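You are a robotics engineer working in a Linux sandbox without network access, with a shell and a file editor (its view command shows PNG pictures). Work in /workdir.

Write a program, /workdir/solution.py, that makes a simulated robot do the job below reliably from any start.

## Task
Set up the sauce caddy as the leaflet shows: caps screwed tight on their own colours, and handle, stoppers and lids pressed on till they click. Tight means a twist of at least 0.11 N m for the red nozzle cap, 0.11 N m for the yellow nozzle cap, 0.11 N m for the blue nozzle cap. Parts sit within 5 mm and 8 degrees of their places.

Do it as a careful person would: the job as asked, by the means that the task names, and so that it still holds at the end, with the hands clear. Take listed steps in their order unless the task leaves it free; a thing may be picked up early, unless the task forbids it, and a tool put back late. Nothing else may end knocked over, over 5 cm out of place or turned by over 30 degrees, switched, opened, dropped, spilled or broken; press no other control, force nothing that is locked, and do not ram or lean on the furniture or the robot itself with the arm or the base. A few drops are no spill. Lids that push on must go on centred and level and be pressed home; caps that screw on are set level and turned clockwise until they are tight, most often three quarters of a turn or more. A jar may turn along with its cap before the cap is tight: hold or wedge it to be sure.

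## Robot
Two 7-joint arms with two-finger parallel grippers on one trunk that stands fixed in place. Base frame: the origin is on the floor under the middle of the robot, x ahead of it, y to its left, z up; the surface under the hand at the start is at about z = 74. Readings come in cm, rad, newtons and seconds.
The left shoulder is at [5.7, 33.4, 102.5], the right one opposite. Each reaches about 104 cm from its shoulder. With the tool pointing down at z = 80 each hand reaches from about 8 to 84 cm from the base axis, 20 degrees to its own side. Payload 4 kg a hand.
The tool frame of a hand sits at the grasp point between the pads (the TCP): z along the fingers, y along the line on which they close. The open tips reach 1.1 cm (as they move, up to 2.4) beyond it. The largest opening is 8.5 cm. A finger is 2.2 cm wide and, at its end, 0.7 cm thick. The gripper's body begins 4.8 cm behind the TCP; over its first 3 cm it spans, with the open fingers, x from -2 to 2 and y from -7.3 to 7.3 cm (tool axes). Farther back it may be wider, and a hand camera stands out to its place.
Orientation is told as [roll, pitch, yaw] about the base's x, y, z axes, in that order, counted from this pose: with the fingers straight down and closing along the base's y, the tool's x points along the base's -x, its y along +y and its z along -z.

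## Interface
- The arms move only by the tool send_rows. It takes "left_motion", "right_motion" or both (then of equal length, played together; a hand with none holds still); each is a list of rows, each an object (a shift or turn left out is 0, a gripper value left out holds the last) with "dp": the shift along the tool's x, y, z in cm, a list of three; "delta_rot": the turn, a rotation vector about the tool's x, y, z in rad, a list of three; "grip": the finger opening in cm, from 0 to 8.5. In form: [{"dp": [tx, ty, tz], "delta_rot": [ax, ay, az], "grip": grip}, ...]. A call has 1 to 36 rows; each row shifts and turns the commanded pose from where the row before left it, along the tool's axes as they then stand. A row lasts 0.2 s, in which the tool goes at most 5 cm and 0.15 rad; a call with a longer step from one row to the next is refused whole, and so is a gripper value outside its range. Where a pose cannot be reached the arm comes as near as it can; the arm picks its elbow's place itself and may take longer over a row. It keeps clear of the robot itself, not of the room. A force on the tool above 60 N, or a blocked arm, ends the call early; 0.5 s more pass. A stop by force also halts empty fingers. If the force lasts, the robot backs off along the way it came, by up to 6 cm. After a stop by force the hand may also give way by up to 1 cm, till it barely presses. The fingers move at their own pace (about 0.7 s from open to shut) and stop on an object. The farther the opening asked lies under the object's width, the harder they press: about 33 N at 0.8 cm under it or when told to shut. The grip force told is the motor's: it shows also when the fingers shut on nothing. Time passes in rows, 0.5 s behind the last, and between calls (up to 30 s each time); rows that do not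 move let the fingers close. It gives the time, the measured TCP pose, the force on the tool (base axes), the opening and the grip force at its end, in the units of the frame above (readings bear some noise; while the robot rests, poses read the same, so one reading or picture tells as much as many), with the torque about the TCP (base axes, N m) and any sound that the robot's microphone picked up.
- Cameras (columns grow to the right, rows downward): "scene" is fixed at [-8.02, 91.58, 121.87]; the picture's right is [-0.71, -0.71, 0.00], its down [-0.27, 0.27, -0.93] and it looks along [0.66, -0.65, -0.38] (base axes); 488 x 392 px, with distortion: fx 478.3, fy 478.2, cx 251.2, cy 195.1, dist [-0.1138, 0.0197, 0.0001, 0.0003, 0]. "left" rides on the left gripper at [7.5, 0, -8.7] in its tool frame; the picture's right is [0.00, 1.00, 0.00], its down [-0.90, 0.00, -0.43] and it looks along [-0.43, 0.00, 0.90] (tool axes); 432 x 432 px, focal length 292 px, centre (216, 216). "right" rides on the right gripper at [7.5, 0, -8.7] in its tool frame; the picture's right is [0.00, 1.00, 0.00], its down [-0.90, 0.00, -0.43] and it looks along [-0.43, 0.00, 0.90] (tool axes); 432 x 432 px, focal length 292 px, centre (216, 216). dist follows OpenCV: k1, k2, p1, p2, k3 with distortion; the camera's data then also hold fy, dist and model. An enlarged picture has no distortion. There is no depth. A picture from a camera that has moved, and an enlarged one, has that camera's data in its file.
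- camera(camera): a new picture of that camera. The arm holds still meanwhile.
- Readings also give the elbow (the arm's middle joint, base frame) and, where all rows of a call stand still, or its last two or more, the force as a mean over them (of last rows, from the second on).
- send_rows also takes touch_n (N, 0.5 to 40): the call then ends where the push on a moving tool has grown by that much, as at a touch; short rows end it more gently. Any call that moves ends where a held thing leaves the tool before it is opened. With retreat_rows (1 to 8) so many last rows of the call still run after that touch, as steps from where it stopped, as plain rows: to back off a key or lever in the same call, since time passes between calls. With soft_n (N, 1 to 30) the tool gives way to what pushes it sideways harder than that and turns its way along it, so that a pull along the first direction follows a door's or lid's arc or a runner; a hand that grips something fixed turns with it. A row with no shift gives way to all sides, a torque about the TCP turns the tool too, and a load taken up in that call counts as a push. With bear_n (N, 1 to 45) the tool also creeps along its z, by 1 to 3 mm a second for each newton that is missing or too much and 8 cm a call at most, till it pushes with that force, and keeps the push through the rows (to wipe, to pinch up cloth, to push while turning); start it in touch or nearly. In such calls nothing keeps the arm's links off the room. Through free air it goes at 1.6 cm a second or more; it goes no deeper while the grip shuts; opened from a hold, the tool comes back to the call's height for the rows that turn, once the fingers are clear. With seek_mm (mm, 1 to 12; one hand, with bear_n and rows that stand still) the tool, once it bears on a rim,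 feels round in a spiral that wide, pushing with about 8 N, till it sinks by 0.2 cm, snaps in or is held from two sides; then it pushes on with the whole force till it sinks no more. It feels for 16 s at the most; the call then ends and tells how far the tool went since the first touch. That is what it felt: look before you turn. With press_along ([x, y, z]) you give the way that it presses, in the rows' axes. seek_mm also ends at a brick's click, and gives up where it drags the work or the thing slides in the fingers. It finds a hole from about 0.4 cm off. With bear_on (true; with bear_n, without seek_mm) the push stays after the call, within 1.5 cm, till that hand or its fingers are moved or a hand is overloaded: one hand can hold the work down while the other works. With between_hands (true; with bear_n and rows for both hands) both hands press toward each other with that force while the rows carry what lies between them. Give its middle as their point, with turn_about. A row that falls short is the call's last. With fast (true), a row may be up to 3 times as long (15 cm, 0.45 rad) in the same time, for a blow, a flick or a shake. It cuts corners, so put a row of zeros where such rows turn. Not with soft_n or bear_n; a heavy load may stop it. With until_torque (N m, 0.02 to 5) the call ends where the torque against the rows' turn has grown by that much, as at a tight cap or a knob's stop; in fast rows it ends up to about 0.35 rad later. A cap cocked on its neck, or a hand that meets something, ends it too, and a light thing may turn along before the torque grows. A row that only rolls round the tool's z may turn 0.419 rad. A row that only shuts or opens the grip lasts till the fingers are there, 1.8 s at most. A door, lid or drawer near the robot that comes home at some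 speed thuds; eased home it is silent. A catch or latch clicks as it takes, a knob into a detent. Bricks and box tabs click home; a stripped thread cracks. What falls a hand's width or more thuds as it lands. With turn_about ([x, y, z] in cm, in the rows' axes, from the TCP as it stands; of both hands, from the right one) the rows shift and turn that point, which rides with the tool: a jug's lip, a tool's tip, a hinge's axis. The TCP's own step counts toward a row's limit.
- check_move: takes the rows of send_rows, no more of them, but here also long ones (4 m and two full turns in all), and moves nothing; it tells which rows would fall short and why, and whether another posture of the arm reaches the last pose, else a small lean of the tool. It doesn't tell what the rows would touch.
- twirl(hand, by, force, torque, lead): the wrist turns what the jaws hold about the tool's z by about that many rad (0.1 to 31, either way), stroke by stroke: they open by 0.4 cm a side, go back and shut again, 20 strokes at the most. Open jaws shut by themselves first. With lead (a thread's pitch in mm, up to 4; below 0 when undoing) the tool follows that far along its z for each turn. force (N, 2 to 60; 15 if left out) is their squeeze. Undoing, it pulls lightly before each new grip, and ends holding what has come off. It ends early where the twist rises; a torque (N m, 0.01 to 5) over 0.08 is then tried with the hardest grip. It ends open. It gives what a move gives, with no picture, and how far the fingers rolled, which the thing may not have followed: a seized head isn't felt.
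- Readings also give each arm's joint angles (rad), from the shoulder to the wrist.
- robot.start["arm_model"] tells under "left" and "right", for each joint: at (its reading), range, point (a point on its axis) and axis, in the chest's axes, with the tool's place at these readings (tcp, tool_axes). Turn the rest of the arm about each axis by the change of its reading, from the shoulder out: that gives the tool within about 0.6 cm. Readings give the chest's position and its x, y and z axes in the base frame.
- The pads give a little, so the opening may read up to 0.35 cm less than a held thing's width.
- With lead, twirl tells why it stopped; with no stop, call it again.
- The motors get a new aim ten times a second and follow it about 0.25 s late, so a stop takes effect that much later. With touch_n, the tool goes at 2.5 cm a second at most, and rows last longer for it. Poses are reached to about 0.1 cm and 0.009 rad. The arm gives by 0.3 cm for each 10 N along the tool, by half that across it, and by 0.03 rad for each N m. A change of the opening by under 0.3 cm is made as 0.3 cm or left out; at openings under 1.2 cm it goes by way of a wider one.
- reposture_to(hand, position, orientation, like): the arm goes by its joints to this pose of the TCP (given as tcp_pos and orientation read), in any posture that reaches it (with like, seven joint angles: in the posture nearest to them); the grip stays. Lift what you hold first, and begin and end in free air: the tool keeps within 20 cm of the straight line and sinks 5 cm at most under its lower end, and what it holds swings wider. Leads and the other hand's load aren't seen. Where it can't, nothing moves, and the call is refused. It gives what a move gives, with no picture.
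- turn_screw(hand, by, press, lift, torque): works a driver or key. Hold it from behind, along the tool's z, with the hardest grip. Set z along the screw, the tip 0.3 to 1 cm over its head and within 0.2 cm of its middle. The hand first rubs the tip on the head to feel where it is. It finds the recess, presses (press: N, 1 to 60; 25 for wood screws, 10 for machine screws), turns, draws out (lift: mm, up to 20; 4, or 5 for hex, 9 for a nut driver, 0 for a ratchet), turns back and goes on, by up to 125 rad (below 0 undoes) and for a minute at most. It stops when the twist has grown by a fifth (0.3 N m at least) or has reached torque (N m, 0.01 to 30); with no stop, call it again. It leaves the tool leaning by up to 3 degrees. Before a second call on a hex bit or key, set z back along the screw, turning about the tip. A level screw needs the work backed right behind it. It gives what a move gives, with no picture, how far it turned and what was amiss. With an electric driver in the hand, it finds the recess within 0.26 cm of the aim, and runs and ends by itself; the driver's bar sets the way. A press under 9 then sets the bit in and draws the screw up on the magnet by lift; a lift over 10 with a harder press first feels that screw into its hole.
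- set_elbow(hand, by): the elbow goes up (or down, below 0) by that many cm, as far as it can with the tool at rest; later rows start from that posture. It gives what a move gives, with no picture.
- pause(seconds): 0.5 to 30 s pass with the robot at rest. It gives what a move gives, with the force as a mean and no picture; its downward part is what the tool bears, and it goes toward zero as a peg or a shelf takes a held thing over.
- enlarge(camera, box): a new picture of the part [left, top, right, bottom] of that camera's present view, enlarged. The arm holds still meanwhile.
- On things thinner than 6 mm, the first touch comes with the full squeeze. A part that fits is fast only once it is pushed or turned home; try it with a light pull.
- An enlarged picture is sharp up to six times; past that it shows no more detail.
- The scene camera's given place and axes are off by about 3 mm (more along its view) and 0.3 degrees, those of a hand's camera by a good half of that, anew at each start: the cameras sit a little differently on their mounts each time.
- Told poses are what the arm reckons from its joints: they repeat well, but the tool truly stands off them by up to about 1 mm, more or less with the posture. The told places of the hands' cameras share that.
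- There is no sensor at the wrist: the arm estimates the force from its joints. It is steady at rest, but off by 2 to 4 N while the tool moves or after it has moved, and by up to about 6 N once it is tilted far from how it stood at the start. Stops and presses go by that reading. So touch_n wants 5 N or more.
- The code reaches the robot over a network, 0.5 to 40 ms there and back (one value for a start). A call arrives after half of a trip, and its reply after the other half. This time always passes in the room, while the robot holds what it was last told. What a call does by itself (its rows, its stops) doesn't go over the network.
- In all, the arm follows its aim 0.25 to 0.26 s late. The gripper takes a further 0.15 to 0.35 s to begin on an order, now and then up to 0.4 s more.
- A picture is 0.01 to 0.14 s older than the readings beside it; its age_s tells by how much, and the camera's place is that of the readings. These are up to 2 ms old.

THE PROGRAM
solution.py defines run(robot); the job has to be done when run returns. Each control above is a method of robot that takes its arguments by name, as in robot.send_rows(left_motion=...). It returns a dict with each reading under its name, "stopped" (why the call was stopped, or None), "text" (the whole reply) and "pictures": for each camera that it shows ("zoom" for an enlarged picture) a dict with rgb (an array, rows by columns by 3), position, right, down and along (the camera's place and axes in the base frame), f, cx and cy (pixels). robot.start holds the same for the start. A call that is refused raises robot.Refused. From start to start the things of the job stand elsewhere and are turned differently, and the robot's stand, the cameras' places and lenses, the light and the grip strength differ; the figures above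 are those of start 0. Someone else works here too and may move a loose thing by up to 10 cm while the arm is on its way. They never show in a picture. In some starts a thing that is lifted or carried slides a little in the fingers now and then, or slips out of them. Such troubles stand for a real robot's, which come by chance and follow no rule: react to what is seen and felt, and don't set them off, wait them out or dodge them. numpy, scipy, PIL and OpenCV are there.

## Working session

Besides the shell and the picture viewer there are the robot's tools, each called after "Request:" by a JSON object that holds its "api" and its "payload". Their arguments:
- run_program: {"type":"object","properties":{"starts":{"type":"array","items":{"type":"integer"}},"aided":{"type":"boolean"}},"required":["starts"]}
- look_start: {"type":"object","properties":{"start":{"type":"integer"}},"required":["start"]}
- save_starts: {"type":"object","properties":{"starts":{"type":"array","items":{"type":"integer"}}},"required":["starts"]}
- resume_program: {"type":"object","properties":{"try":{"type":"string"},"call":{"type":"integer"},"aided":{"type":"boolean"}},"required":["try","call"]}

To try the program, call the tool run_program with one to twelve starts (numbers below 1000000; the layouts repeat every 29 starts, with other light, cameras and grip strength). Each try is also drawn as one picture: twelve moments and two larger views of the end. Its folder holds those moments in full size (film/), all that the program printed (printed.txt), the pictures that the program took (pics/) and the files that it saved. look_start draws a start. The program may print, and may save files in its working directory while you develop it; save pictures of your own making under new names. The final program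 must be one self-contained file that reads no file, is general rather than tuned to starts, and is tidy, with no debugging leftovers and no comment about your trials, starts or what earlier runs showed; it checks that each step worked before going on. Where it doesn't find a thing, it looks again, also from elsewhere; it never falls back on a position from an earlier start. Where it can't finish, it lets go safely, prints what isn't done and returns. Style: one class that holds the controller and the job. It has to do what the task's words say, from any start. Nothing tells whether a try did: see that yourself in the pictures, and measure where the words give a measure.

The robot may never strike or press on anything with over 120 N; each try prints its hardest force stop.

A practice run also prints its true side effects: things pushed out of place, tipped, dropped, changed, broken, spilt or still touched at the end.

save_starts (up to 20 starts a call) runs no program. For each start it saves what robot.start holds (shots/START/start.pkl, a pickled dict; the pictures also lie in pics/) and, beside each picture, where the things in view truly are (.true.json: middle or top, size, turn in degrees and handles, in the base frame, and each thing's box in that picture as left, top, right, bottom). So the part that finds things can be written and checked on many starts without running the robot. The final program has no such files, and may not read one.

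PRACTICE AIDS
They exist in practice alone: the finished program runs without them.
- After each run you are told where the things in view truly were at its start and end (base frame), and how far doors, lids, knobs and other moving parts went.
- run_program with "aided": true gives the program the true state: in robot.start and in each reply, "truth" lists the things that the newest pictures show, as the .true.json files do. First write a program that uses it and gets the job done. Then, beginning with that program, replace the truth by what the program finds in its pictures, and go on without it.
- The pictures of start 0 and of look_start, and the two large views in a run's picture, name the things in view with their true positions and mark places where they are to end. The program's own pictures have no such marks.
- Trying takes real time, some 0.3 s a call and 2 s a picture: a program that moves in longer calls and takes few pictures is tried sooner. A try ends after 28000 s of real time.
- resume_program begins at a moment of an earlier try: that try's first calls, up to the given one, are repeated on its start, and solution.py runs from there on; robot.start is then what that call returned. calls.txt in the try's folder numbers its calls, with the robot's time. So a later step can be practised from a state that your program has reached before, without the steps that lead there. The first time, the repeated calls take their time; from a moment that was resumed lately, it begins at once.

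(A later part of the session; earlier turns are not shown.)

Request:
{"api": "run_program", "payload": {"starts": [146,147,149,150,152,153,154,156,158,161,162,164], "aided": true}}

```text
start 146: the program ran to its end; ended at 2055 s after 1360 calls; force stops 0; side effects: none; picture: runs/026_start146/film.png
truly, at the start (base frame, cm): short orange divider middle [68.8, -0.3, 76.8], turned -76.0 degrees; short orange divider middle [72.5, -14.8, 76.8], turned -76.0 degrees; chilli sauce bottle middle [43.9, 46.5, 80.7], turned -135.0 degrees; peanut sauce bottle middle [53.8, 42.9, 80.7], turned -167.0 degrees; sweet soy sauce bottle middle [63.5, 23.1, 80.7], turned -165.0 degrees; green topping jar middle [37.5, 19.0, 78.2], turned -117.0 degrees; pink topping jar middle [42.0, -3.8, 78.2], turned -67.0 degrees; steel pepper shaker middle [60.8, -33.5, 76.2], turned -166.0 degrees; black carrying handle middle [65.3, -8.9, 81.0], turned -76.0 degrees; red nozzle cap middle [46.2, 56.5, 76.9], turned 158.0 degrees; red tip stopper middle [64.3, 15.4, 75.8], turned -22.0 degrees; yellow nozzle cap middle [56.3, 34.8, 76.9], turned -141.0 degrees; yellow tip stopper middle [57.6, 60.4, 74.8], turned 162.0 degrees; blue nozzle cap middle [30.7, 31.3, 76.6], turned -37.0 degrees; blue tip stopper middle [59.3, 53.8, 74.8], turned -76.0 degrees; green jar lid middle [46.6, -18.8, 75.6], turned -152.0 degrees
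truly, at the end (base frame, cm): short orange divider middle [55.2, 12.4, 77.2], turned 13.0 degrees; short orange divider middle [53.8, 18.3, 77.2], turned 14.0 degrees; chilli sauce bottle middle [56.1, 21.8, 81.1], turned -130.0 degrees; peanut sauce bottle middle [57.5, 16.0, 81.1], turned -71.0 degrees; sweet soy sauce bottle middle [58.7, 10.2, 81.1], turned 10.0 degrees; green topping jar middle [50.2, 20.4, 78.6], turned 103.0 degrees; pink topping jar middle [53.0, 8.5, 78.6], turned -3.0 degrees; steel pepper shaker middle [51.5, 14.6, 79.6], turned 175.0 degrees; black carrying handle middle [54.4, 15.3, 81.4], turned -76.0 degrees; red nozzle cap middle [56.1, 21.8, 88.0], turned 136.0 degrees; red tip stopper middle [56.1, 21.8, 89.7], turned -104.0 degrees; yellow nozzle cap middle [57.5, 16.0, 88.0], turned -22.0 degrees; yellow tip stopper middle [57.5, 16.0, 89.7], turned 144.0 degrees; blue nozzle cap middle [58.7, 10.2, 88.0], turned -144.0 degrees; blue tip stopper middle [58.7, 10.2, 89.7], turned -60.0 degrees; green jar lid middle [50.2, 20.4, 81.7], turned -6.0 degrees
Setback: the green lid does not go into its place.
Setback: the fingers missed the green lid.
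The caddy is set up.
real 3341 s, robot 2055 s, calls 1360

start 147: the program ran to its end; ended at 3104 s after 1982 calls; force stops 0; side effects: caddy pink lid on the floor; picture: runs/026_start147/film.png
truly, at the start (base frame, cm): short orange divider middle [74.4, -23.5, 76.8], turned -77.0 degrees; short orange divider middle [77.7, -38.1, 76.8], turned -77.0 degrees; chilli sauce bottle middle [37.9, 15.6, 80.7], turned 9.0 degrees; peanut sauce bottle middle [50.9, 27.5, 80.7], turned -138.0 degrees; sweet soy sauce bottle middle [60.3, 11.4, 80.7], turned -96.0 degrees; green topping jar middle [53.0, -32.7, 78.2], turned 84.0 degrees; pink topping jar middle [64.4, -39.2, 78.2], turned 117.0 degrees; steel pepper shaker middle [67.1, -45.8, 79.2], turned -172.0 degrees; black carrying handle middle [70.7, -32.0, 81.0], turned -77.0 degrees; red nozzle cap middle [61.4, 39.9, 76.1], turned 74.0 degrees; red tip stopper middle [51.1, -24.3, 75.8], turned 58.0 degrees; yellow nozzle cap middle [43.4, 0.4, 76.9], turned 113.0 degrees; yellow tip stopper middle [43.4, 27.5, 75.8], turned 85.0 degrees; blue nozzle cap middle [33.9, 22.7, 76.6], turned 63.0 degrees; blue tip stopper middle [35.9, 31.9, 75.0], turned -84.0 degrees; green jar lid middle [55.0, -41.7, 75.6], turned -114.0 degrees
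truly, at the end (base frame, cm): 
Setback: the fingers missed the left divider.
Setback: the pink lid does not go into its place.
Setback: the pink lid slipped out of the hand.
Setback: the pink lid is nowhere to be seen.
Setback: the pink lid is nowhere to be seen.
Setback: the pink lid is nowhere to be seen.
Setback: the pink lid is nowhere to be seen.
Setback: the pink lid is nowhere to be seen.
Setback: the pink lid is nowhere to be seen.
Setback: the pink lid did not click.
real 4183 s, robot 3104 s, calls 1982

start 149: the program ran to its end; ended at 1587 s after 1064 calls; force stops 0; side effects: none; picture: runs/026_start149/film.png
truly, at the start (base frame, cm): short orange divider middle [70.1, -14.3, 76.8], turned -77.0 degrees; short orange divider middle [73.4, -29.0, 76.8], turned -77.0 degrees; chilli sauce bottle middle [58.8, 42.1, 80.7], turned 68.0 degrees; peanut sauce bottle middle [33.8, 21.0, 80.7], turned -25.0 degrees; sweet soy sauce bottle middle [44.5, -3.0, 80.7], turned -116.0 degrees; green topping jar middle [58.6, -15.7, 78.2], turned -41.0 degrees; pink topping jar middle [48.4, -39.7, 78.2], turned 101.0 degrees; steel pepper shaker middle [47.5, -25.1, 79.2], turned -171.0 degrees; black carrying handle middle [66.4, -22.8, 81.0], turned -77.0 degrees; red nozzle cap middle [31.9, 35.2, 76.9], turned 123.0 degrees; red tip stopper middle [47.9, -10.0, 75.8], turned 85.0 degrees; yellow nozzle cap middle [66.8, 5.1, 76.9], turned 169.0 degrees; yellow tip stopper middle [53.8, 36.3, 75.8], turned -97.0 degrees; blue nozzle cap middle [46.9, 33.9, 76.9], turned -159.0 degrees; blue tip stopper middle [56.8, 30.5, 75.8], turned 1.0 degrees; green jar lid middle [68.5, -38.7, 75.5], turned 174.0 degrees
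truly, at the end (base frame, cm): short orange divider middle [56.5, -1.3, 77.2], turned -168.0 degrees; short orange divider middle [55.2, 4.6, 77.2], turned 12.0 degrees; chilli sauce bottle middle [57.6, 8.2, 81.1], turned -20.0 degrees; peanut sauce bottle middle [58.9, 2.3, 81.1], turned 128.0 degrees; sweet soy sauce bottle middle [60.1, -3.6, 81.1], turned 82.0 degrees; green topping jar middle [51.6, 7.0, 78.6], turned 103.0 degrees; pink topping jar middle [54.3, -4.9, 78.6], turned -136.0 degrees; steel pepper shaker middle [52.9, 1.0, 79.6], turned 76.0 degrees; black carrying handle middle [55.8, 1.7, 81.4], turned -78.0 degrees; red nozzle cap middle [57.6, 8.2, 88.0], turned 141.0 degrees; red tip stopper middle [57.6, 8.2, 89.7], turned -47.0 degrees; yellow nozzle cap middle [58.9, 2.3, 88.0], turned -180.0 degrees; yellow tip stopper middle [58.9, 2.3, 89.7], turned 55.0 degrees; blue nozzle cap middle [60.1, -3.6, 88.0], turned 46.0 degrees; blue tip stopper middle [60.1, -3.6, 89.7], turned 69.0 degrees; green jar lid middle [51.6, 7.0, 81.7], turned -134.0 degrees
The caddy is set up.
real 2446 s, robot 1587 s, calls 1064

start 150: the program ran to its end; ended at 2207 s after 1440 calls; force stops 0; side effects: none; picture: runs/026_start150/film.png
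truly, at the start (base frame, cm): short orange divider middle [68.4, -17.6, 76.8], turned -91.0 degrees; short orange divider middle [68.1, -32.6, 76.8], turned -91.0 degrees; chilli sauce bottle middle [69.1, 27.7, 80.7], turned -165.0 degrees; peanut sauce bottle middle [81.6, 37.2, 76.3], turned 86.0 degrees; sweet soy sauce bottle middle [63.6, 19.3, 80.7], turned -14.0 degrees; green topping jar middle [69.6, 4.2, 78.2], turned -81.0 degrees; pink topping jar middle [52.5, -40.1, 78.2], turned 0.0 degrees; steel pepper shaker middle [41.5, -32.3, 79.2], turned 158.0 degrees; black carrying handle middle [62.7, -25.0, 81.0], turned -91.0 degrees; red nozzle cap middle [46.5, 42.5, 76.9], turned -69.0 degrees; red tip stopper middle [44.9, 14.0, 75.8], turned -177.0 degrees; yellow nozzle cap middle [46.3, 2.3, 76.9], turned -79.0 degrees; yellow tip stopper middle [40.1, 39.6, 75.0], turned -94.0 degrees; blue nozzle cap middle [41.2, 19.5, 76.9], turned -75.0 degrees; blue tip stopper middle [62.2, 42.0, 75.8], turned 123.0 degrees; green jar lid middle [57.3, -30.2, 75.6], turned -54.0 degrees
truly, at the end (base frame, cm): short orange divider middle [58.4, -1.4, 77.2], turned -1.0 degrees; short orange divider middle [58.4, 4.6, 77.2], turned -1.0 degrees; chilli sauce bottle middle [61.5, 7.5, 81.1], turned -165.0 degrees; peanut sauce bottle middle [61.6, 1.4, 81.1], turned 177.0 degrees; sweet soy sauce bottle middle [61.2, -4.6, 81.1], turned -122.0 degrees; green topping jar middle [55.3, 7.9, 78.6], turned -139.0 degrees; pink topping jar middle [55.6, -4.6, 78.6], turned -62.0 degrees; steel pepper shaker middle [55.3, 1.7, 79.6], turned -145.0 degrees; black carrying handle middle [58.4, 1.6, 81.4], turned 89.0 degrees; red nozzle cap middle [61.5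, 7.5, 88.0], turned 104.0 degrees; red tip stopper middle [61.5, 7.5, 89.7], turned 63.0 degrees; yellow nozzle cap middle [61.6, 1.4, 88.0], turned 40.0 degrees; yellow tip stopper middle [61.6, 1.4, 89.7], turned 119.0 degrees; blue nozzle cap middle [61.2, -4.6, 88.0], turned -12.0 degrees; blue tip stopper middle [61.2, -4.6, 89.7], turned 106.0 degrees; green jar lid middle [55.3, 7.9, 81.7], turned 20.0 degrees
Setback: the fingers missed the green lid.
Setback: the pink lid does not go into its place.
Setback: the fingers missed the pink lid.
Setback: a pose is out of the left arm's reach.
Setback: the pink lid cannot be put down as it is held.
Setback: the left hand cannot take the pink lid over.
The caddy is set up.
real 3666 s, robot 2207 s, calls 1440

start 152: the program ran to its end; ended at 1560 s after 1032 calls; force stops 0; side effects: none; picture: runs/026_start152/film.png
truly, at the start (base frame, cm): short orange divider middle [56.8, -19.0, 76.8], turned -86.0 degrees; short orange divider middle [57.8, -33.9, 76.8], turned -86.0 degrees; chilli sauce bottle middle [33.1, 38.6, 80.7], turned 174.0 degrees; peanut sauce bottle middle [26.2, 27.5, 80.7], turned 41.0 degrees; sweet soy sauce bottle middle [47.6, 17.7, 80.7], turned -15.0 degrees; green topping jar middle [44.4, -19.5, 78.2], turned -143.0 degrees; pink topping jar middle [37.3, -47.8, 76.4], turned 8.0 degrees; steel pepper shaker middle [43.9, -42.5, 79.2], turned 161.0 degrees; black carrying handle middle [51.8, -26.8, 81.0], turned -86.0 degrees; red nozzle cap middle [58.0, 28.5, 76.6], turned 176.0 degrees; red tip stopper middle [53.4, 23.3, 75.8], turned 26.0 degrees; yellow nozzle cap middle [54.5, 6.7, 76.9], turned 99.0 degrees; yellow tip stopper middle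 [35.3, 27.2, 75.8], turned 76.0 degrees; blue nozzle cap middle [26.5, 0.3, 76.7], turned 57.0 degrees; blue tip stopper middle [26.3, 39.8, 75.8], turned 108.0 degrees; green jar lid middle [28.4, -26.1, 75.4], turned 24.0 degrees
truly, at the end (base frame, cm): short orange divider middle [45.5, -3.5, 77.2], turned -176.0 degrees; short orange divider middle [45.1, 2.4, 77.2], turned 4.0 degrees; chilli sauce bottle middle [48.0, 5.6, 81.1], turned 71.0 degrees; peanut sauce bottle middle [48.4, -0.3, 81.1], turned 109.0 degrees; sweet soy sauce bottle middle [48.6, -6.3, 81.1], turned 62.0 degrees; green topping jar middle [41.7, 5.5, 78.6], turned -90.0 degrees; pink topping jar middle [42.6, -7.0, 78.6], turned -5.0 degrees; steel pepper shaker middle [42.2, -0.8, 79.6], turned -30.0 degrees; black carrying handle middle [45.3, -0.6, 81.4], turned 94.0 degrees; red nozzle cap middle [48.0, 5.6, 88.0], turned -77.0 degrees; red tip stopper middle [48.0, 5.6, 89.7], turned -140.0 degrees; yellow nozzle cap middle [48.4, -0.3, 88.0], turned -142.0 degrees; yellow tip stopper middle [48.4, -0.3, 89.7], turned 121.0 degrees; blue nozzle cap middle [48.6, -6.3, 88.0], turned 166.0 degrees; blue tip stopper middle [48.6, -6.3, 89.7], turned 153.0 degrees; green jar lid middle [41.7, 5.5, 81.7], turned 140.0 degrees
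The caddy is set up.
real 2488 s, robot 1560 s, calls 1032

start 153: the program ran to its end; ended at 2256 s after 1447 calls; force stops 0; side effects: none; picture: runs/026_start153/film.png
truly, at the start (base frame, cm): short orange divider middle [60.5, -22.5, 76.8], turned -97.0 degrees; short orange divider middle [58.6, -37.4, 76.8], turned -97.0 degrees; chilli sauce bottle middle [67.3, 25.2, 80.7], turned -128.0 degrees; peanut sauce bottle middle [61.8, 37.1, 80.7], turned 18.0 degrees; sweet soy sauce bottle middle [62.8, -4.7, 80.7], turned -20.0 degrees; green topping jar middle [40.0, 9.3, 78.2], turned 105.0 degrees; pink topping jar middle [52.7, -42.6, 78.2], turned 174.0 degrees; steel pepper shaker middle [37.7, -33.9, 79.2], turned -21.0 degrees; black carrying handle middle [54.1, -29.2, 81.0], turned -97.0 degrees; red nozzle cap middle [52.3, 37.5, 76.9], turned -11.0 degrees; red tip stopper middle [54.5, 12.3, 75.8], turned 110.0 degrees; yellow nozzle cap middle [39.8, -5.9, 76.9], turned -5.0 degrees; yellow tip stopper middle [38.5, 23.2, 75.8], turned 155.0 degrees; blue nozzle cap middle [43.2, 42.4, 76.6], turned 44.0 degrees; blue tip stopper middle [72.5, 30.9, 74.8], turned 76.0 degrees; green jar lid middle [34.8, -24.4, 75.6], turned -77.0 degrees
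truly, at the end (base frame, cm): short orange divider middle [52.4, -5.3, 77.2], turned 173.0 degrees; short orange divider middle [53.0, 0.6, 77.2], turned -7.0 degrees; chilli sauce bottle middle [56.4, 3.2, 81.1], turned -170.0 degrees; peanut sauce bottle middle [55.8, -2.7, 81.1], turned 156.0 degrees; sweet soy sauce bottle middle [54.9, -8.7, 81.1], turned 123.0 degrees; green topping jar middle [50.5, 4.1, 78.6], turned -126.0 degrees; pink topping jar middle [49.1, -8.0, 78.6], turned -91.0 degrees; steel pepper shaker middle [49.7, -2.0, 79.6], turned 120.0 degrees; black carrying handle middle [52.7, -2.3, 81.4], turned -97.0 degrees; red nozzle cap middle [56.4, 3.2, 88.0], turned -170.0 degrees; red tip stopper middle [56.4, 3.2, 89.7], turned 21.0 degrees; yellow nozzle cap middle [55.8, -2.7, 88.0], turned 143.0 degrees; yellow tip stopper middle [55.8, -2.7, 89.7], turned 25.0 degrees; blue nozzle cap middle [54.9, -8.7, 88.0], turned -44.0 degrees; blue tip stopper middle [54.9, -8.7, 89.7], turned 108.0 degrees; green jar lid middle [50.5, 4.1, 81.7], turned 144.0 degrees
Setback: the shaker slipped out of the hand.
Setback: the pink jar slipped out of the hand.
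Setback: the green lid does not go into its place.
Setback: the pink lid does not go into its place.
The caddy is set up.
real 3887 s, robot 2256 s, calls 1447

start 154: the program ran to its end; ended at 4031 s after 2230 calls; force stops 0; side effects: none; picture: runs/026_start154/film.png
truly, at the start (base frame, cm): short orange divider middle [71.3, -27.1, 76.8], turned -86.0 degrees; short orange divider middle [72.3, -42.1, 76.8], turned -86.0 degrees; chilli sauce bottle middle [63.3, 17.3, 80.7], turned 153.0 degrees; peanut sauce bottle middle [42.9, 21.8, 80.7], turned -28.0 degrees; sweet soy sauce bottle middle [51.0, 4.6, 80.7], turned -171.0 degrees; green topping jar middle [53.6, -29.1, 78.2], turned 19.0 degrees; pink topping jar middle [45.5, -45.4, 78.2], turned -171.0 degrees; steel pepper shaker middle [60.4, -48.5, 79.2], turned -178.0 degrees; black carrying handle middle [66.3, -35.0, 81.0], turned -86.0 degrees; red nozzle cap middle [42.6, 14.1, 76.9], turned -166.0 degrees; red tip stopper middle [71.2, -1.5, 75.8], turned -47.0 degrees; yellow nozzle cap middle [44.2, -10.4, 76.9], turned 69.0 degrees; yellow tip stopper middle [43.8, 27.7, 75.8], turned 5.0 degrees; blue nozzle cap middle [42.9, 6.4, 76.9], turned 76.0 degrees; blue tip stopper middle [59.9, 34.7, 74.8], turned -176.0 degrees; green jar lid middle [44.4, -37.2, 75.6], turned 165.0 degrees
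truly, at the end (base frame, cm): short orange divider middle [60.2, -11.7, 77.2], turned 4.0 degrees; chilli sauce bottle middle [62.7, -2.4, 81.1], turned 177.0 degrees; peanut sauce bottle middle [63.0, -8.3, 81.1], turned -84.0 degrees; sweet soy sauce bottle middle [63.5, -14.4, 81.1], turned 3.0 degrees; green topping jar middle [56.5, -2.7, 78.6], turned 139.0 degrees; pink topping jar middle [57.7, -14.9, 78.6], turned -46.0 degrees; steel pepper shaker middle [57.0, -8.9, 79.6], turned 93.0 degrees; black carrying handle middle [60.0, -8.7, 81.4], turned -86.0 degrees; red nozzle cap middle [62.7, -2.4, 88.0], turned -54.0 degrees; red tip stopper middle [62.7, -2.4, 89.7], turned -120.0 degrees; yellow nozzle cap middle [63.0, -8.3, 88.0], turned 123.0 degrees; yellow tip stopper middle [63.0, -8.3, 89.7], turned 167.0 degrees; blue nozzle cap middle [63.5, -14.4, 88.0], turned 78.0 degrees; blue tip stopper middle [63.5, -14.4, 89.7], turned 80.0 degrees; green jar lid middle [56.5, -2.7, 81.7], turned -122.0 degrees; pink jar lid middle [53.9, -25.6, 75.6], turned -123.0 degrees
Setback: the fingers missed the red stopper.
Setback: the shaker slipped out of the hand.
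Setback: the pink lid does not go into its place.
Setback: the pink lid slipped out of the hand.
Setback: the pink lid slipped out of the hand.
Setback: the pink lid could not be brought to its place.
Setback: the pink lid could not be brought to its place.
Setback: the pink lid could not be brought to its place.
Setback: the pink lid could not be brought to its place.
Setback: the pink lid could not be brought to its place.
real 8240 s, robot 4031 s, calls 2230

start 156: the program ran to its end; ended at 1624 s after 1089 calls; force stops 0; side effects: none; picture: runs/026_start156/film.png
truly, at the start (base frame, cm): short orange divider middle [75.7, -20.7, 76.8], turned -76.0 degrees; short orange divider middle [79.4, -35.2, 76.8], turned -76.0 degrees; chilli sauce bottle middle [38.7, 14.7, 80.7], turned -85.0 degrees; peanut sauce bottle middle [74.0, 33.6, 76.4], turned 98.0 degrees; sweet soy sauce bottle middle [71.0, 1.1, 80.7], turned -157.0 degrees; green topping jar middle [64.4, -18.6, 78.2], turned 55.0 degrees; pink topping jar middle [62.1, -41.5, 78.2], turned -166.0 degrees; steel pepper shaker middle [53.9, -41.6, 79.2], turned 12.0 degrees; black carrying handle middle [72.2, -29.3, 81.0], turned -76.0 degrees; red nozzle cap middle [45.8, 25.7, 76.9], turned -179.0 degrees; red tip stopper middle [49.6, 4.2, 75.8], turned -112.0 degrees; yellow nozzle cap middle [58.0, 9.1, 76.9], turned 30.0 degrees; yellow tip stopper middle [51.2, 35.0, 75.8], turned -6.0 degrees; blue nozzle cap middle [60.8, 40.3, 76.5], turned -78.0 degrees; blue tip stopper middle [46.3, 20.9, 75.8], turned -132.0 degrees; green jar lid middle [43.9, -13.6, 75.4], turned 145.0 degrees
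truly, at the end (base frame, cm): short orange divider middle [61.9, -7.6, 77.2], turned 14.0 degrees; short orange divider middle [60.4, -1.7, 77.2], turned -166.0 degrees; chilli sauce bottle middle [62.7, 1.8, 81.1], turned -70.0 degrees; peanut sauce bottle middle [64.1, -3.9, 81.1], turned -18.0 degrees; sweet soy sauce bottle middle [65.5, -9.9, 81.1], turned 95.0 degrees; green topping jar middle [56.9, 0.5, 78.6], turned 103.0 degrees; pink topping jar middle [59.7, -11.2, 78.6], turned -18.0 degrees; steel pepper shaker middle [58.3, -5.5, 79.6], turned 113.0 degrees; black carrying handle middle [61.2, -4.7, 81.4], turned -76.0 degrees; red nozzle cap middle [62.7, 1.8, 88.0], turned -158.0 degrees; red tip stopper middle [62.7, 1.8, 89.7], turned -172.0 degrees; yellow nozzle cap middle [64.1, -3.9, 88.0], turned 118.0 degrees; yellow tip stopper middle [64.1, -3.9, 89.7], turned 135.0 degrees; blue nozzle cap middle [65.5, -9.9, 88.0], turned -84.0 degrees; blue tip stopper middle [65.5, -9.9, 89.7], turned 147.0 degrees; green jar lid middle [56.9, 0.5, 81.7], turned -108.0 degrees
The caddy is set up.
real 2607 s, robot 1624 s, calls 1089

start 158: the program ran to its end; ended at 1400 s after 921 calls; force stops 0; side effects: none; picture: runs/026_start158/film.png
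truly, at the start (base frame, cm): short orange divider middle [60.7, -28.6, 76.8], turned -89.0 degrees; short orange divider middle [61.1, -43.6, 76.8], turned -89.0 degrees; chilli sauce bottle middle [55.6, 35.2, 79.9], turned -171.0 degrees; peanut sauce bottle middle [46.9, 21.9, 80.7], turned 78.0 degrees; sweet soy sauce bottle middle [56.9, 12.4, 80.7], turned 98.0 degrees; green topping jar middle [39.6, -10.1, 78.2], turned -7.0 degrees; pink topping jar middle [39.2, -37.0, 78.2], turned -79.0 degrees; steel pepper shaker middle [35.5, -46.1, 79.2], turned -19.0 degrees; black carrying handle middle [55.4, -36.2, 81.0], turned -89.0 degrees; red nozzle cap middle [35.8, 33.5, 76.5], turned -155.0 degrees; red tip stopper middle [54.8, 5.8, 75.8], turned 76.0 degrees; yellow nozzle cap middle [37.7, -2.1, 76.9], turned -121.0 degrees; yellow tip stopper middle [43.8, 15.9, 75.8], turned -6.0 degrees; blue nozzle cap middle [30.7, 2.3, 76.6], turned -169.0 degrees; blue tip stopper middle [39.4, 21.1, 75.8], turned 33.0 degrees; green jar lid middle [31.9, -14.2, 75.5], turned 60.0 degrees
truly, at the end (base frame, cm): short orange divider middle [50.1, -12.7, 77.2], turned 1.0 degrees; short orange divider middle [50.0, -6.8, 77.2], turned 1.0 degrees; chilli sauce bottle middle [52.9, -3.7, 81.1], turned -131.0 degrees; peanut sauce bottle middle [53.3, -9.7, 81.1], turned -146.0 degrees; sweet soy sauce bottle middle [53.2, -15.7, 81.1], turned -10.0 degrees; green topping jar middle [46.8, -3.7, 78.6], turned 9.0 degrees; pink topping jar middle [47.2, -16.0, 78.6], turned -153.0 degrees; steel pepper shaker middle [47.0, -9.9, 79.6], turned 58.0 degrees; black carrying handle middle [50.1, -9.8, 81.4], turned 91.0 degrees; red nozzle cap middle [52.9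, -3.7, 88.0], turned 155.0 degrees; red tip stopper middle [52.9, -3.7, 89.7], turned 43.0 degrees; yellow nozzle cap middle [53.3, -9.7, 88.0], turned -109.0 degrees; yellow tip stopper middle [53.3, -9.7, 89.7], turned 27.0 degrees; blue nozzle cap middle [53.2, -15.7, 88.0], turned -38.0 degrees; blue tip stopper middle [53.2, -15.7, 89.7], turned -90.0 degrees; green jar lid middle [46.8, -3.7, 81.7], turned -159.0 degrees
The caddy is set up.
real 2221 s, robot 1400 s, calls 921

start 161: the program ran to its end; ended at 1829 s after 1167 calls; force stops 0; side effects: none; picture: runs/026_start161/film.png
truly, at the start (base frame, cm): short orange divider middle [66.5, -24.4, 76.8], turned -85.0 degrees; short orange divider middle [67.8, -39.3, 76.8], turned -85.0 degrees; chilli sauce bottle middle [62.7, 19.2, 80.7], turned 174.0 degrees; peanut sauce bottle middle [40.9, 28.4, 80.7], turned -124.0 degrees; sweet soy sauce bottle middle [41.8, 0.9, 80.7], turned 69.0 degrees; green topping jar middle [40.1, -13.0, 78.2], turned -164.0 degrees; pink topping jar middle [43.3, -35.4, 78.2], turned 83.0 degrees; steel pepper shaker middle [55.1, -39.8, 79.2], turned 78.0 degrees; black carrying handle middle [61.7, -32.3, 81.0], turned -85.0 degrees; red nozzle cap middle [42.3, 36.7, 76.5], turned 112.0 degrees; red tip stopper middle [64.2, -9.8, 75.8], turned 18.0 degrees; yellow nozzle cap middle [40.2, 7.9, 76.9], turned 0.0 degrees; yellow tip stopper middle [48.1, 25.3, 75.8], turned -145.0 degrees; blue nozzle cap middle [55.2, 30.6, 76.9], turned -40.0 degrees; blue tip stopper middle [34.4, 32.3, 75.8], turned -50.0 degrees; green jar lid middle [52.8, -48.5, 75.6], turned -107.0 degrees
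truly, at the end (base frame, cm): short orange divider middle [54.4, -3.4, 77.2], turned 5.0 degrees; short orange divider middle [54.9, -9.4, 77.2], turned 4.0 degrees; chilli sauce bottle middle [57.2, -0.3, 81.1], turned -127.0 degrees; peanut sauce bottle middle [57.7, -6.2, 81.1], turned 26.0 degrees; sweet soy sauce bottle middle [58.0, -12.1, 81.1], turned -27.0 degrees; green topping jar middle [51.3, -0.7, 78.6], turned -97.0 degrees; pink topping jar middle [52.3, -12.7, 78.6], turned 17.0 degrees; steel pepper shaker middle [51.5, -6.5, 79.6], turned -174.0 degrees; black carrying handle middle [54.7, -6.4, 81.4], turned 95.0 degrees; red nozzle cap middle [57.2, -0.3, 88.0], turned 70.0 degrees; red tip stopper middle [57.2, -0.3, 89.7], turned -50.0 degrees; yellow nozzle cap middle [57.7, -6.2, 88.0], turned -84.0 degrees; yellow tip stopper middle [57.7, -6.2, 89.7], turned -128.0 degrees; blue nozzle cap middle [58.0, -12.1, 88.0], turned -163.0 degrees; blue tip stopper middle [58.0, -12.1, 89.7], turned 60.0 degrees; green jar lid middle [51.3, -0.7, 81.7], turned -160.0 degrees
Setback: the fingers missed the yellow cap.
Setback: the green lid does not go into its place.
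The caddy is set up.
real 2983 s, robot 1829 s, calls 1167

start 162: the program ran to its end; ended at 1842 s after 1153 calls; force stops 0; side effects: none; picture: runs/026_start162/film.png
truly, at the start (base frame, cm): short orange divider middle [59.5, -20.5, 76.8], turned -86.0 degrees; short orange divider middle [60.5, -35.4, 76.8], turned -86.0 degrees; chilli sauce bottle middle [40.1, 25.8, 80.7], turned -100.0 degrees; peanut sauce bottle middle [48.7, 23.1, 80.7], turned 82.0 degrees; sweet soy sauce bottle middle [34.5, 17.3, 80.7], turned 27.0 degrees; green topping jar middle [35.2, 3.2, 78.2], turned -6.0 degrees; pink topping jar middle [47.8, -48.9, 76.4], turned 177.0 degrees; steel pepper shaker middle [36.7, -42.8, 79.2], turned 19.0 degrees; black carrying handle middle [54.5, -28.4, 81.0], turned -86.0 degrees; red nozzle cap middle [37.0, 40.2, 76.6], turned -175.0 degrees; red tip stopper middle [39.0, 9.5, 75.8], turned -172.0 degrees; yellow nozzle cap middle [53.2, 12.5, 76.9], turned 41.0 degrees; yellow tip stopper middle [41.2, 33.7, 75.8], turned 144.0 degrees; blue nozzle cap middle [29.4, 27.7, 76.9], turned -169.0 degrees; blue tip stopper middle [48.8, 29.9, 75.8], turned 161.0 degrees; green jar lid middle [32.1, -25.9, 75.6], turned -46.0 degrees
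truly, at the end (base frame, cm): short orange divider middle [48.1, -5.2, 77.2], turned 4.0 degrees; short orange divider middle [47.6, 0.7, 77.2], turned 4.0 degrees; chilli sauce bottle middle [50.4, 3.9, 81.1], turned 167.0 degrees; peanut sauce bottle middle [51.0, -2.1, 81.1], turned 157.0 degrees; sweet soy sauce bottle middle [51.5, -8.1, 81.1], turned 145.0 degrees; green topping jar middle [44.4, 3.7, 78.6], turned 103.0 degrees; pink topping jar middle [45.4, -8.8, 78.6], turned 79.0 degrees; steel pepper shaker middle [44.6, -2.2, 79.6], turned 175.0 degrees; black carrying handle middle [47.9, -2.3, 81.4], turned 94.0 degrees; red nozzle cap middle [50.4, 3.9, 88.0], turned 158.0 degrees; red tip stopper middle [50.4, 3.9, 89.7], turned 15.0 degrees; yellow nozzle cap middle [51.0, -2.1, 88.0], turned 118.0 degrees; yellow tip stopper middle [51.0, -2.1, 89.7], turned 7.0 degrees; blue nozzle cap middle [51.5, -8.1, 88.0], turned -102.0 degrees; blue tip stopper middle [51.5, -8.1, 89.7], turned -1.0 degrees; green jar lid middle [44.4, 3.7, 81.7], turned -128.0 degrees
Setback: the green lid does not go into its place.
The caddy is set up.
real 3052 s, robot 1842 s, calls 1153

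start 164: the program ran to its end; ended at 1622 s after 1065 calls; force stops 0; side effects: none; picture: runs/026_start164/film.png
truly, at the start (base frame, cm): short orange divider middle [59.6, -26.9, 76.8], turned -93.0 degrees; short orange divider middle [58.9, -41.9, 76.8], turned -93.0 degrees; chilli sauce bottle middle [38.8, 32.0, 80.7], turned -32.0 degrees; peanut sauce bottle middle [51.3, 22.6, 80.7], turned 12.0 degrees; sweet soy sauce bottle middle [35.4, -2.0, 80.7], turned 97.0 degrees; green topping jar middle [48.4, -20.7, 78.2], turned -96.0 degrees; pink topping jar middle [47.3, -31.5, 78.2], turned -39.0 degrees; steel pepper shaker middle [37.7, -37.9, 79.2], turned -102.0 degrees; black carrying handle middle [53.7, -34.2, 81.0], turned -93.0 degrees; red nozzle cap middle [53.3, 33.7, 76.9], turned -46.0 degrees; red tip stopper middle [36.3, -11.2, 75.8], turned -162.0 degrees; yellow nozzle cap middle [52.6, 12.3, 76.9], turned 83.0 degrees; yellow tip stopper middle [36.1, 17.2, 75.8], turned 82.0 degrees; blue nozzle cap middle [39.3, 24.0, 76.9], turned 11.0 degrees; blue tip stopper middle [34.0, 6.5, 75.8], turned -71.0 degrees; green jar lid middle [33.8, -47.2, 75.6], turned -141.0 degrees
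truly, at the end (base frame, cm): short orange divider middle [50.0, -10.4, 77.2], turned 177.0 degrees; short orange divider middle [50.3, -4.5, 77.2], turned -3.0 degrees; chilli sauce bottle middle [53.4, -1.7, 81.1], turned -21.0 degrees; peanut sauce bottle middle [53.2, -7.7, 81.1], turned -62.0 degrees; sweet soy sauce bottle middle [52.9, -13.6, 81.1], turned 9.0 degrees; green topping jar middle [47.3, -1.3, 78.6], turned -60.0 degrees; pink topping jar middle [46.9, -13.2, 78.6], turned -125.0 degrees; steel pepper shaker middle [46.8, -7.1, 79.6], turned -52.0 degrees; black carrying handle middle [50.1, -7.5, 81.4], turned 87.0 degrees; red nozzle cap middle [53.4, -1.7, 88.0], turned -61.0 degrees; red tip stopper middle [53.4, -1.7, 89.7], turned 74.0 degrees; yellow nozzle cap middle [53.2, -7.7, 88.0], turned 25.0 degrees; yellow tip stopper middle [53.2, -7.7, 89.7], turned 51.0 degrees; blue nozzle cap middle [52.9, -13.6, 88.0], turned -85.0 degrees; blue tip stopper middle [52.9, -13.6, 89.7], turned 84.0 degrees; green jar lid middle [47.3, -1.3, 81.7], turned -154.0 degrees
Setback: the green lid does not go into its place.
The caddy is set up.
real 2811 s, robot 1622 s, calls 1065
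```

```bash
cd /workdir; for d in runs/026*; do echo "$d: $(grep -h FORCED $d/log.txt | sed 's/ *FORCED //' | tr '\n' ';')"; done; grep -h "check_ends.*lid" runs/026*/log.txt | awk '{print $3,$4,$5,$NF}' | sort | uniq -c; python3 - <<'E'
import glob,re
for d in sorted(glob.glob('/workdir/runs/026*')):
    L=open(d+'/log.txt').read().split('\n')
    for i,l in enumerate(L):
        if '> drag' in l and 'lid' not in l:
            seg=L[i:i+70]; n=l.split('drag ')[1].split(' @')[0]
            a=next((x for x in seg if '= refit '+n in x),''); b=next((x for x in seg if '= seek '+n in x),''); t=[x for x in seg if "'touch_n': 6" in x or 'bear_n' in x][:2]
            P=lambda s:(re.findall(r'\[[^\]]*\|[^\]]*\]',s) or [''])[0]
            print(d[-3:],n,P(a),'->',P(b),'tool',[P(x) for x in t])
E
sed -i 's/5\.9,/6.0,/g' dev/t_off.py; python3 dev/t_off.py 026 | head -12
```

```text
runs/026_start146: OFF soy bottle;DRAG yellow stopper;DRAG blue stopper;OFF shaker;OFF green jar;FLIP green lid;
runs/026_start147: DRAG left divider;OFF soy bottle;OFF shaker;OFF green jar;FLIP pink lid;
runs/026_start149: DRAG right divider;OFF soy bottle;OFF shaker;OFF green jar;FLIP green lid;
runs/026_start150: OFF soy bottle;OFF shaker;OFF green jar;FLIP pink lid;
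runs/026_start152: OFF soy bottle;OFF shaker;OFF green jar;FLIP green lid;
runs/026_start153: OFF soy bottle;DRAG blue stopper;OFF shaker;OFF green jar;FLIP green lid;FLIP pink lid;
runs/026_start154: OFF soy bottle;DRAG blue stopper;OFF shaker;OFF green jar;FLIP pink lid;
runs/026_start156: DRAG left divider;OFF soy bottle;OFF shaker;OFF green jar;FLIP green lid;
runs/026_start158: OFF soy bottle;OFF shaker;OFF green jar;FLIP green lid;
runs/026_start161: OFF soy bottle;OFF shaker;OFF green jar;FLIP green lid;
runs/026_start162: OFF soy bottle;OFF shaker;OFF green jar;FLIP green lid;
runs/026_start164: OFF soy bottle;OFF shaker;OFF green jar;FLIP green lid;
      6 green lid FLIPPED t180/180
      1 green lid kept t0/0
     27 pink lid FLIPPED FLIPPED
      5 pink lid kept kept
146 yellow stopper [57.31 59.44 74.82|t90 y71] -> [57.92 61.13 74.82|t90 y-113] tool ['[57.67 60.40 78.07|t0 y78]', '[58.40 62.45 78.08|t0 y79]']
146 blue stopper [58.28 53.58 74.82|t90 y14] -> [58.27 53.54 74.82|t90 y14] tool ['[59.33 53.79 78.05|t0 y81]', '[61.44 54.18 77.88|t0 y81]']
147 left divider [77.62 -38.28 76.97|t61 y-167] -> [77.63 -38.32 76.96|t61 y-167] tool ['[75.91 -38.72 78.67|t1 y100]', '[76.85 -42.24 78.74|t1 y100]']
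149 right divider [69.81 -14.40 76.96|t61 y-167] -> [69.79 -14.42 76.96|t62 y-167] tool ['[68.09 -14.65 78.71|t1 y-80]', '[67.84 -13.14 78.77|t1 y-81]']
153 blue stopper [71.57 31.12 74.82|t90 y-14] -> [71.04 31.21 74.82|t90 y-16] tool ['[72.56 30.93 78.02|t0 y60]', '[74.70 30.29 77.79|t1 y60]']
154 blue stopper [59.97 33.79 74.82|t90 y94] -> [59.97 33.33 74.82|t90 y94] tool ['[59.99 34.81 78.05|t0 y60]', '[60.02 36.84 78.05|t0 y60]']
156 left divider [79.18 -35.23 76.81|t63 y-166] -> [79.17 -35.47 76.88|t62 y-166] tool ['[77.73 -35.56 78.96|t1 y-169]', '[78.26 -37.35 78.91|t1 y-169]']
026_start146 [0.16 0.14 0.08 0.18 0.07 0.29] [0.1  0.05 0.2  0.14 0.06 0.25]
026_start149 [0.08 0.12 0.09 0.08 0.1  0.24] [0.13 0.11 0.07 0.11 0.08 0.13]
026_start150 [0.08 0.21 0.19 0.29 0.06 0.45] [0.12 0.2  0.02 0.33 0.04 0.55]
026_start152 [0.05 0.12 0.16 0.35 0.06 0.22] [0.13 0.08 0.07 0.43 0.05 0.09]
026_start153 [0.11 0.08 0.08 0.08 0.1  0.24] [0.18 0.11 0.11 0.15 0.24 0.23]
026_start154 [0.13 0.2  0.09 0.23 0.04 0.33] [0.1  0.13 0.04 0.1  0.09 1.06]
026_start156 [0.06 0.09 0.16 0.16 0.09 0.06] [0.09 0.06 0.05 0.11 0.12 0.12]
026_start158 [0.1  0.15 0.11 0.2  0.06 0.12] [0.11 0.24 0.12 0.22 0.01 0.09]
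026_start161 [0.14 0.06 0.23 0.13 0.22 0.17] [0.12 0.21 0.18 0.21 0.34 0.18]
026_start162 [0.11 0.06 0.13 0.24 0.41 0.31] [0.19 0.08 0.19 0.16 0.34 0.22]
026_start164 [0.06 0.07 0.06 0.07 0.36 0.2 ] [0.06 0.08 0.01 0.1  0.34 0.2 ]
[[-0.01, -0.03], [0.06, 0.0], [-0.05, -0.01], [0.0, 0.13], [-0.05, 0.05], [0.14, -0.12]] [[0.08, 0.06], [0.07, 0.09], [0.1, 0.07], [0.11, 0.12], [0.11, 0.13], [0.13, 0.13]]
```

```bash
cd /workdir && awk '/> persist pink lid/{f=1} f' runs/026_start154/log.txt | grep -v "^ *#\|refit tray\|identify\|> pick\|= pick\|> bring\|> recover" | sed 's/^ *//' | cut -c1-200 | head -56
```

```text
> persist pink lid @2249s
FORCED FLIP pink lid
= next_move {hand=right width=5.04 opening=6.74 tilt=3.14 tool=[49.61 -19.84 77.21|t0 y-114] local=[-0.00 -0.00 0.81|t0 y180] cost=8.31 goal=None} 38.0s
= refit pink lid True m0.94 [49.71 -19.83 76.40|t0 y116]  
= refit_load pink lid True m0.90 [45.82 6.72 106.17|t72 y-121]  [-0.02 -0.01 0.79|t0 y130]
> take_over left pink lid @2359s
= refit_load pink lid True m1.00 [45.83 6.78 106.16|t71 y-121]  [0.02 0.01 0.86|t0 y130]
= refit pink lid True m1.00 [45.83 6.78 106.16|t71 y-121]  
> place left None @2422s
= refit_load pink lid True m0.93 [57.56 -14.98 90.06|t1 y114]  [0.40 -0.00 2.69|t20 y-69]
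= refit pink jar True m0.84 [57.47 -14.91 75.27|t0 y84] err -0.03,-0.01,0.07 t0/0 
= refit_load pink lid True m0.94 [57.55 -14.88 83.00|t0 y114]  [0.40 -0.01 2.67|t20 y-69]
= refit pink jar True m0.85 [57.43 -14.95 75.28|t0 y84] err -0.06,-0.05,0.08 t0/0 
= refit_load pink lid True m0.90 [57.40 -15.02 82.86|t0 y114]  [0.38 -0.00 2.66|t20 y-69]
= refit pink jar True m0.81 [57.45 -14.94 75.28|t0 y84] err -0.05,-0.04,0.08 t0/0 
= refit_load pink lid True m0.90 [57.58 -14.77 82.59|t0 y114]  [0.42 -0.01 2.66|t20 y-69]
= refit pink jar True m0.83 [57.42 -14.86 75.28|t0 y84] err 0.03,-0.06,0.08 t0/0 
= refit_load pink lid True m0.93 [57.37 -14.53 82.77|t0 y114]  [0.39 -0.00 2.68|t20 y-69]
= refit pink jar True m0.86 [57.21 -14.78 75.28|t0 y84] err 0.01,-0.08,0.08 t0/0 
! place RuntimeError('the pink lid does not go into its place')
! take_over RuntimeError('the pink lid does not go into its place')
! bring RuntimeError('the pink lid does not go into its place')
> put_down left False @2655s
> place left [45.43 -3.73 74.80|t0 y4] @2655s
= refit_load pink lid True m0.93 [45.45 -3.73 76.99|t0 y104]  [0.38 -0.03 2.74|t20 y-69]
> release left False @2668s
= refit pink lid True m0.99 [45.55 -3.67 74.80|t0 y-147]  
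> relocate pink lid False @2671s
= seek pink lid [45.39 -3.88 74.63|t14 y-1]  2.6s
= refit pink lid True m0.56 [45.29 -3.96 74.63|t14 y-1]  
= check_ends pink lid FLIPPED 
= next_move {hand=left width=5.04 opening=6.74 tilt=3.14 tool=[45.80 -3.65 76.96|t14 y28] local=[-0.00 -0.00 0.81|t0 y180] cost=9.60 goal=None} 48.2s
= refit pink lid True m0.95 [45.71 -3.55 76.20|t14 y179]  
= refit_load pink lid True m0.67 [46.20 -6.97 106.12|t71 y111]  [0.18 -0.00 0.97|t0 y-150]
> take_over right pink lid @2829s
= refit_load pink lid True m0.62 [46.27 -7.21 106.47|t70 y112]  [-0.09 0.00 1.35|t2 y-150]
= refit pink lid True m0.62 [46.27 -7.21 106.47|t70 y112]  
> place right None @2882s
! place RuntimeError('the pink lid slipped out of the hand')
! take_over RuntimeError('the pink lid slipped out of the hand')
! bring RuntimeError('the pink lid slipped out of the hand')
> relocate pink lid True @2890s
= seek pink lid [52.77 -18.24 77.26|t78 y-99]  5.1s
= refit pink lid True m0.99 [52.80 -18.22 77.25|t77 y-100]  
= check_ends pink lid kept 
= next_move {hand=right width=5.04 opening=5.84 tilt=1.05 tool=[52.86 -20.21 79.07|t23 y-104] local=[1.30 0.00 2.36|t60 y0] cost=4.21 goal=[57.16 -14.75 80.97|t0 y83]} 2.1s
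= refit pink lid True m0.93 [52.73 -18.27 77.24|t77 y-100]  
> place right None @2993s
! place RuntimeError('the pink lid slipped out of the hand')
! bring RuntimeError('the pink lid slipped out of the hand')
> relocate pink lid True @2998s
= seek pink lid [51.48 -15.67 74.80|t0 y-80]  4.5s
= refit pink lid True m0.74 [51.57 -15.73 74.80|t0 y-80]  
= check_ends pink lid FLIPPED 
= next_move {hand=right width=5.04 opening=6.74 tilt=3.14 tool=[51.57 -15.73 77.21|t0 y-0] local=[-0.00 -0.00 0.81|t0 y180] cost=10.45 goal=None} 32.9s
= refit pink lid True m0.92 [51.46 -15.70 76.40|t0 y100]  
```

```bash
cd /workdir && awk '/> persist pink lid/{f=1} f' runs/026_start154/log.txt | grep -v "^ *#\|refit tray\|> pick\|= pick\|> bring\|> recover" | sed 's/^ *//' | cut -c1-170 | sed -n 62,100p; cd dev; python3 t_hole.py
```

```text
= refit pink lid True m0.92 [51.46 -15.70 76.40|t0 y100]  
= refit_load pink lid True m0.96 [46.28 6.73 106.14|t71 y-39]  [0.05 0.03 0.79|t0 y-100]
> take_over left pink lid @3187s
= refit_load pink lid True m0.98 [46.30 6.78 106.04|t71 y-39]  [0.16 0.01 0.84|t0 y-100]
= refit pink lid True m0.98 [46.30 6.78 106.04|t71 y-39]  
> place left None @3262s
= refit_load pink lid True m0.93 [57.14 -14.83 88.66|t1 y-117]  [0.04 -0.00 2.46|t0 y160]
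= refit pink jar True m0.62 [57.41 -14.76 75.26|t0 y83] err -0.09,0.04,0.06 t0/0 
= refit_load pink lid True m0.76 [57.35 -14.76 82.88|t0 y-117]  [0.09 0.01 2.43|t0 y160]
= refit pink jar True m0.71 [57.47 -14.79 75.26|t0 y83] err -0.03,0.00,0.06 t0/0 
> release left True @3291s
= refit pink jar True m0.78 [58.26 -14.16 75.26|t0 y83] err 0.66,0.64,0.06 t0/0 
= refit pink lid True m0.86 [57.68 -14.80 80.97|t0 y-117]  
> relocate pink lid @3297s
> identify pink lid (view,view,view) @3332s
= seek pink lid [57.72 -14.71 81.34|t22 y-75]  3.0s
= identify True 3.0s
> centre pink lid @3335s
= refit pink lid True m0.88 [57.74 -14.88 81.34|t22 y-75]  
= check_ends pink lid kept 
= next_move None 15.5s
> make_room pink lid @3361s
> drag pink lid @3361s
= best_touch {hand=right tool=[57.82 -15.17 85.36|t0 y-150] cost=0.26} 0.4s
= best_drag <7> 6.7s
= refit pink lid True m0.85 [57.60 -14.63 81.32|t21 y-76]  
> relocate pink lid @3438s
> identify pink lid (view,view,view) @3461s
= seek pink lid [58.05 -22.69 74.86|t20 y24]  2.7s
= identify True 2.7s
= refit pink lid True m0.59 [57.92 -22.72 74.86|t20 y22]  
= check_ends pink lid FLIPPED 
= next_move None 126.4s
> make_room pink lid @3600s
> drag pink lid @3600s
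= best_touch {hand=right tool=[58.17 -22.61 78.90|t0 y-30] cost=0.20} 0.3s
= best_drag ([0.00 -0.00 0.00|t0 y-0],[-0.91 -0.41 0.00|t0 y-0],[-1.83 -0.81 0.00|t0 y-0]) 0.5s
= refit pink lid True m0.75 [58.44 -22.50 76.38|t19 y-157]  
> relocate pink lid @3643s
39
```

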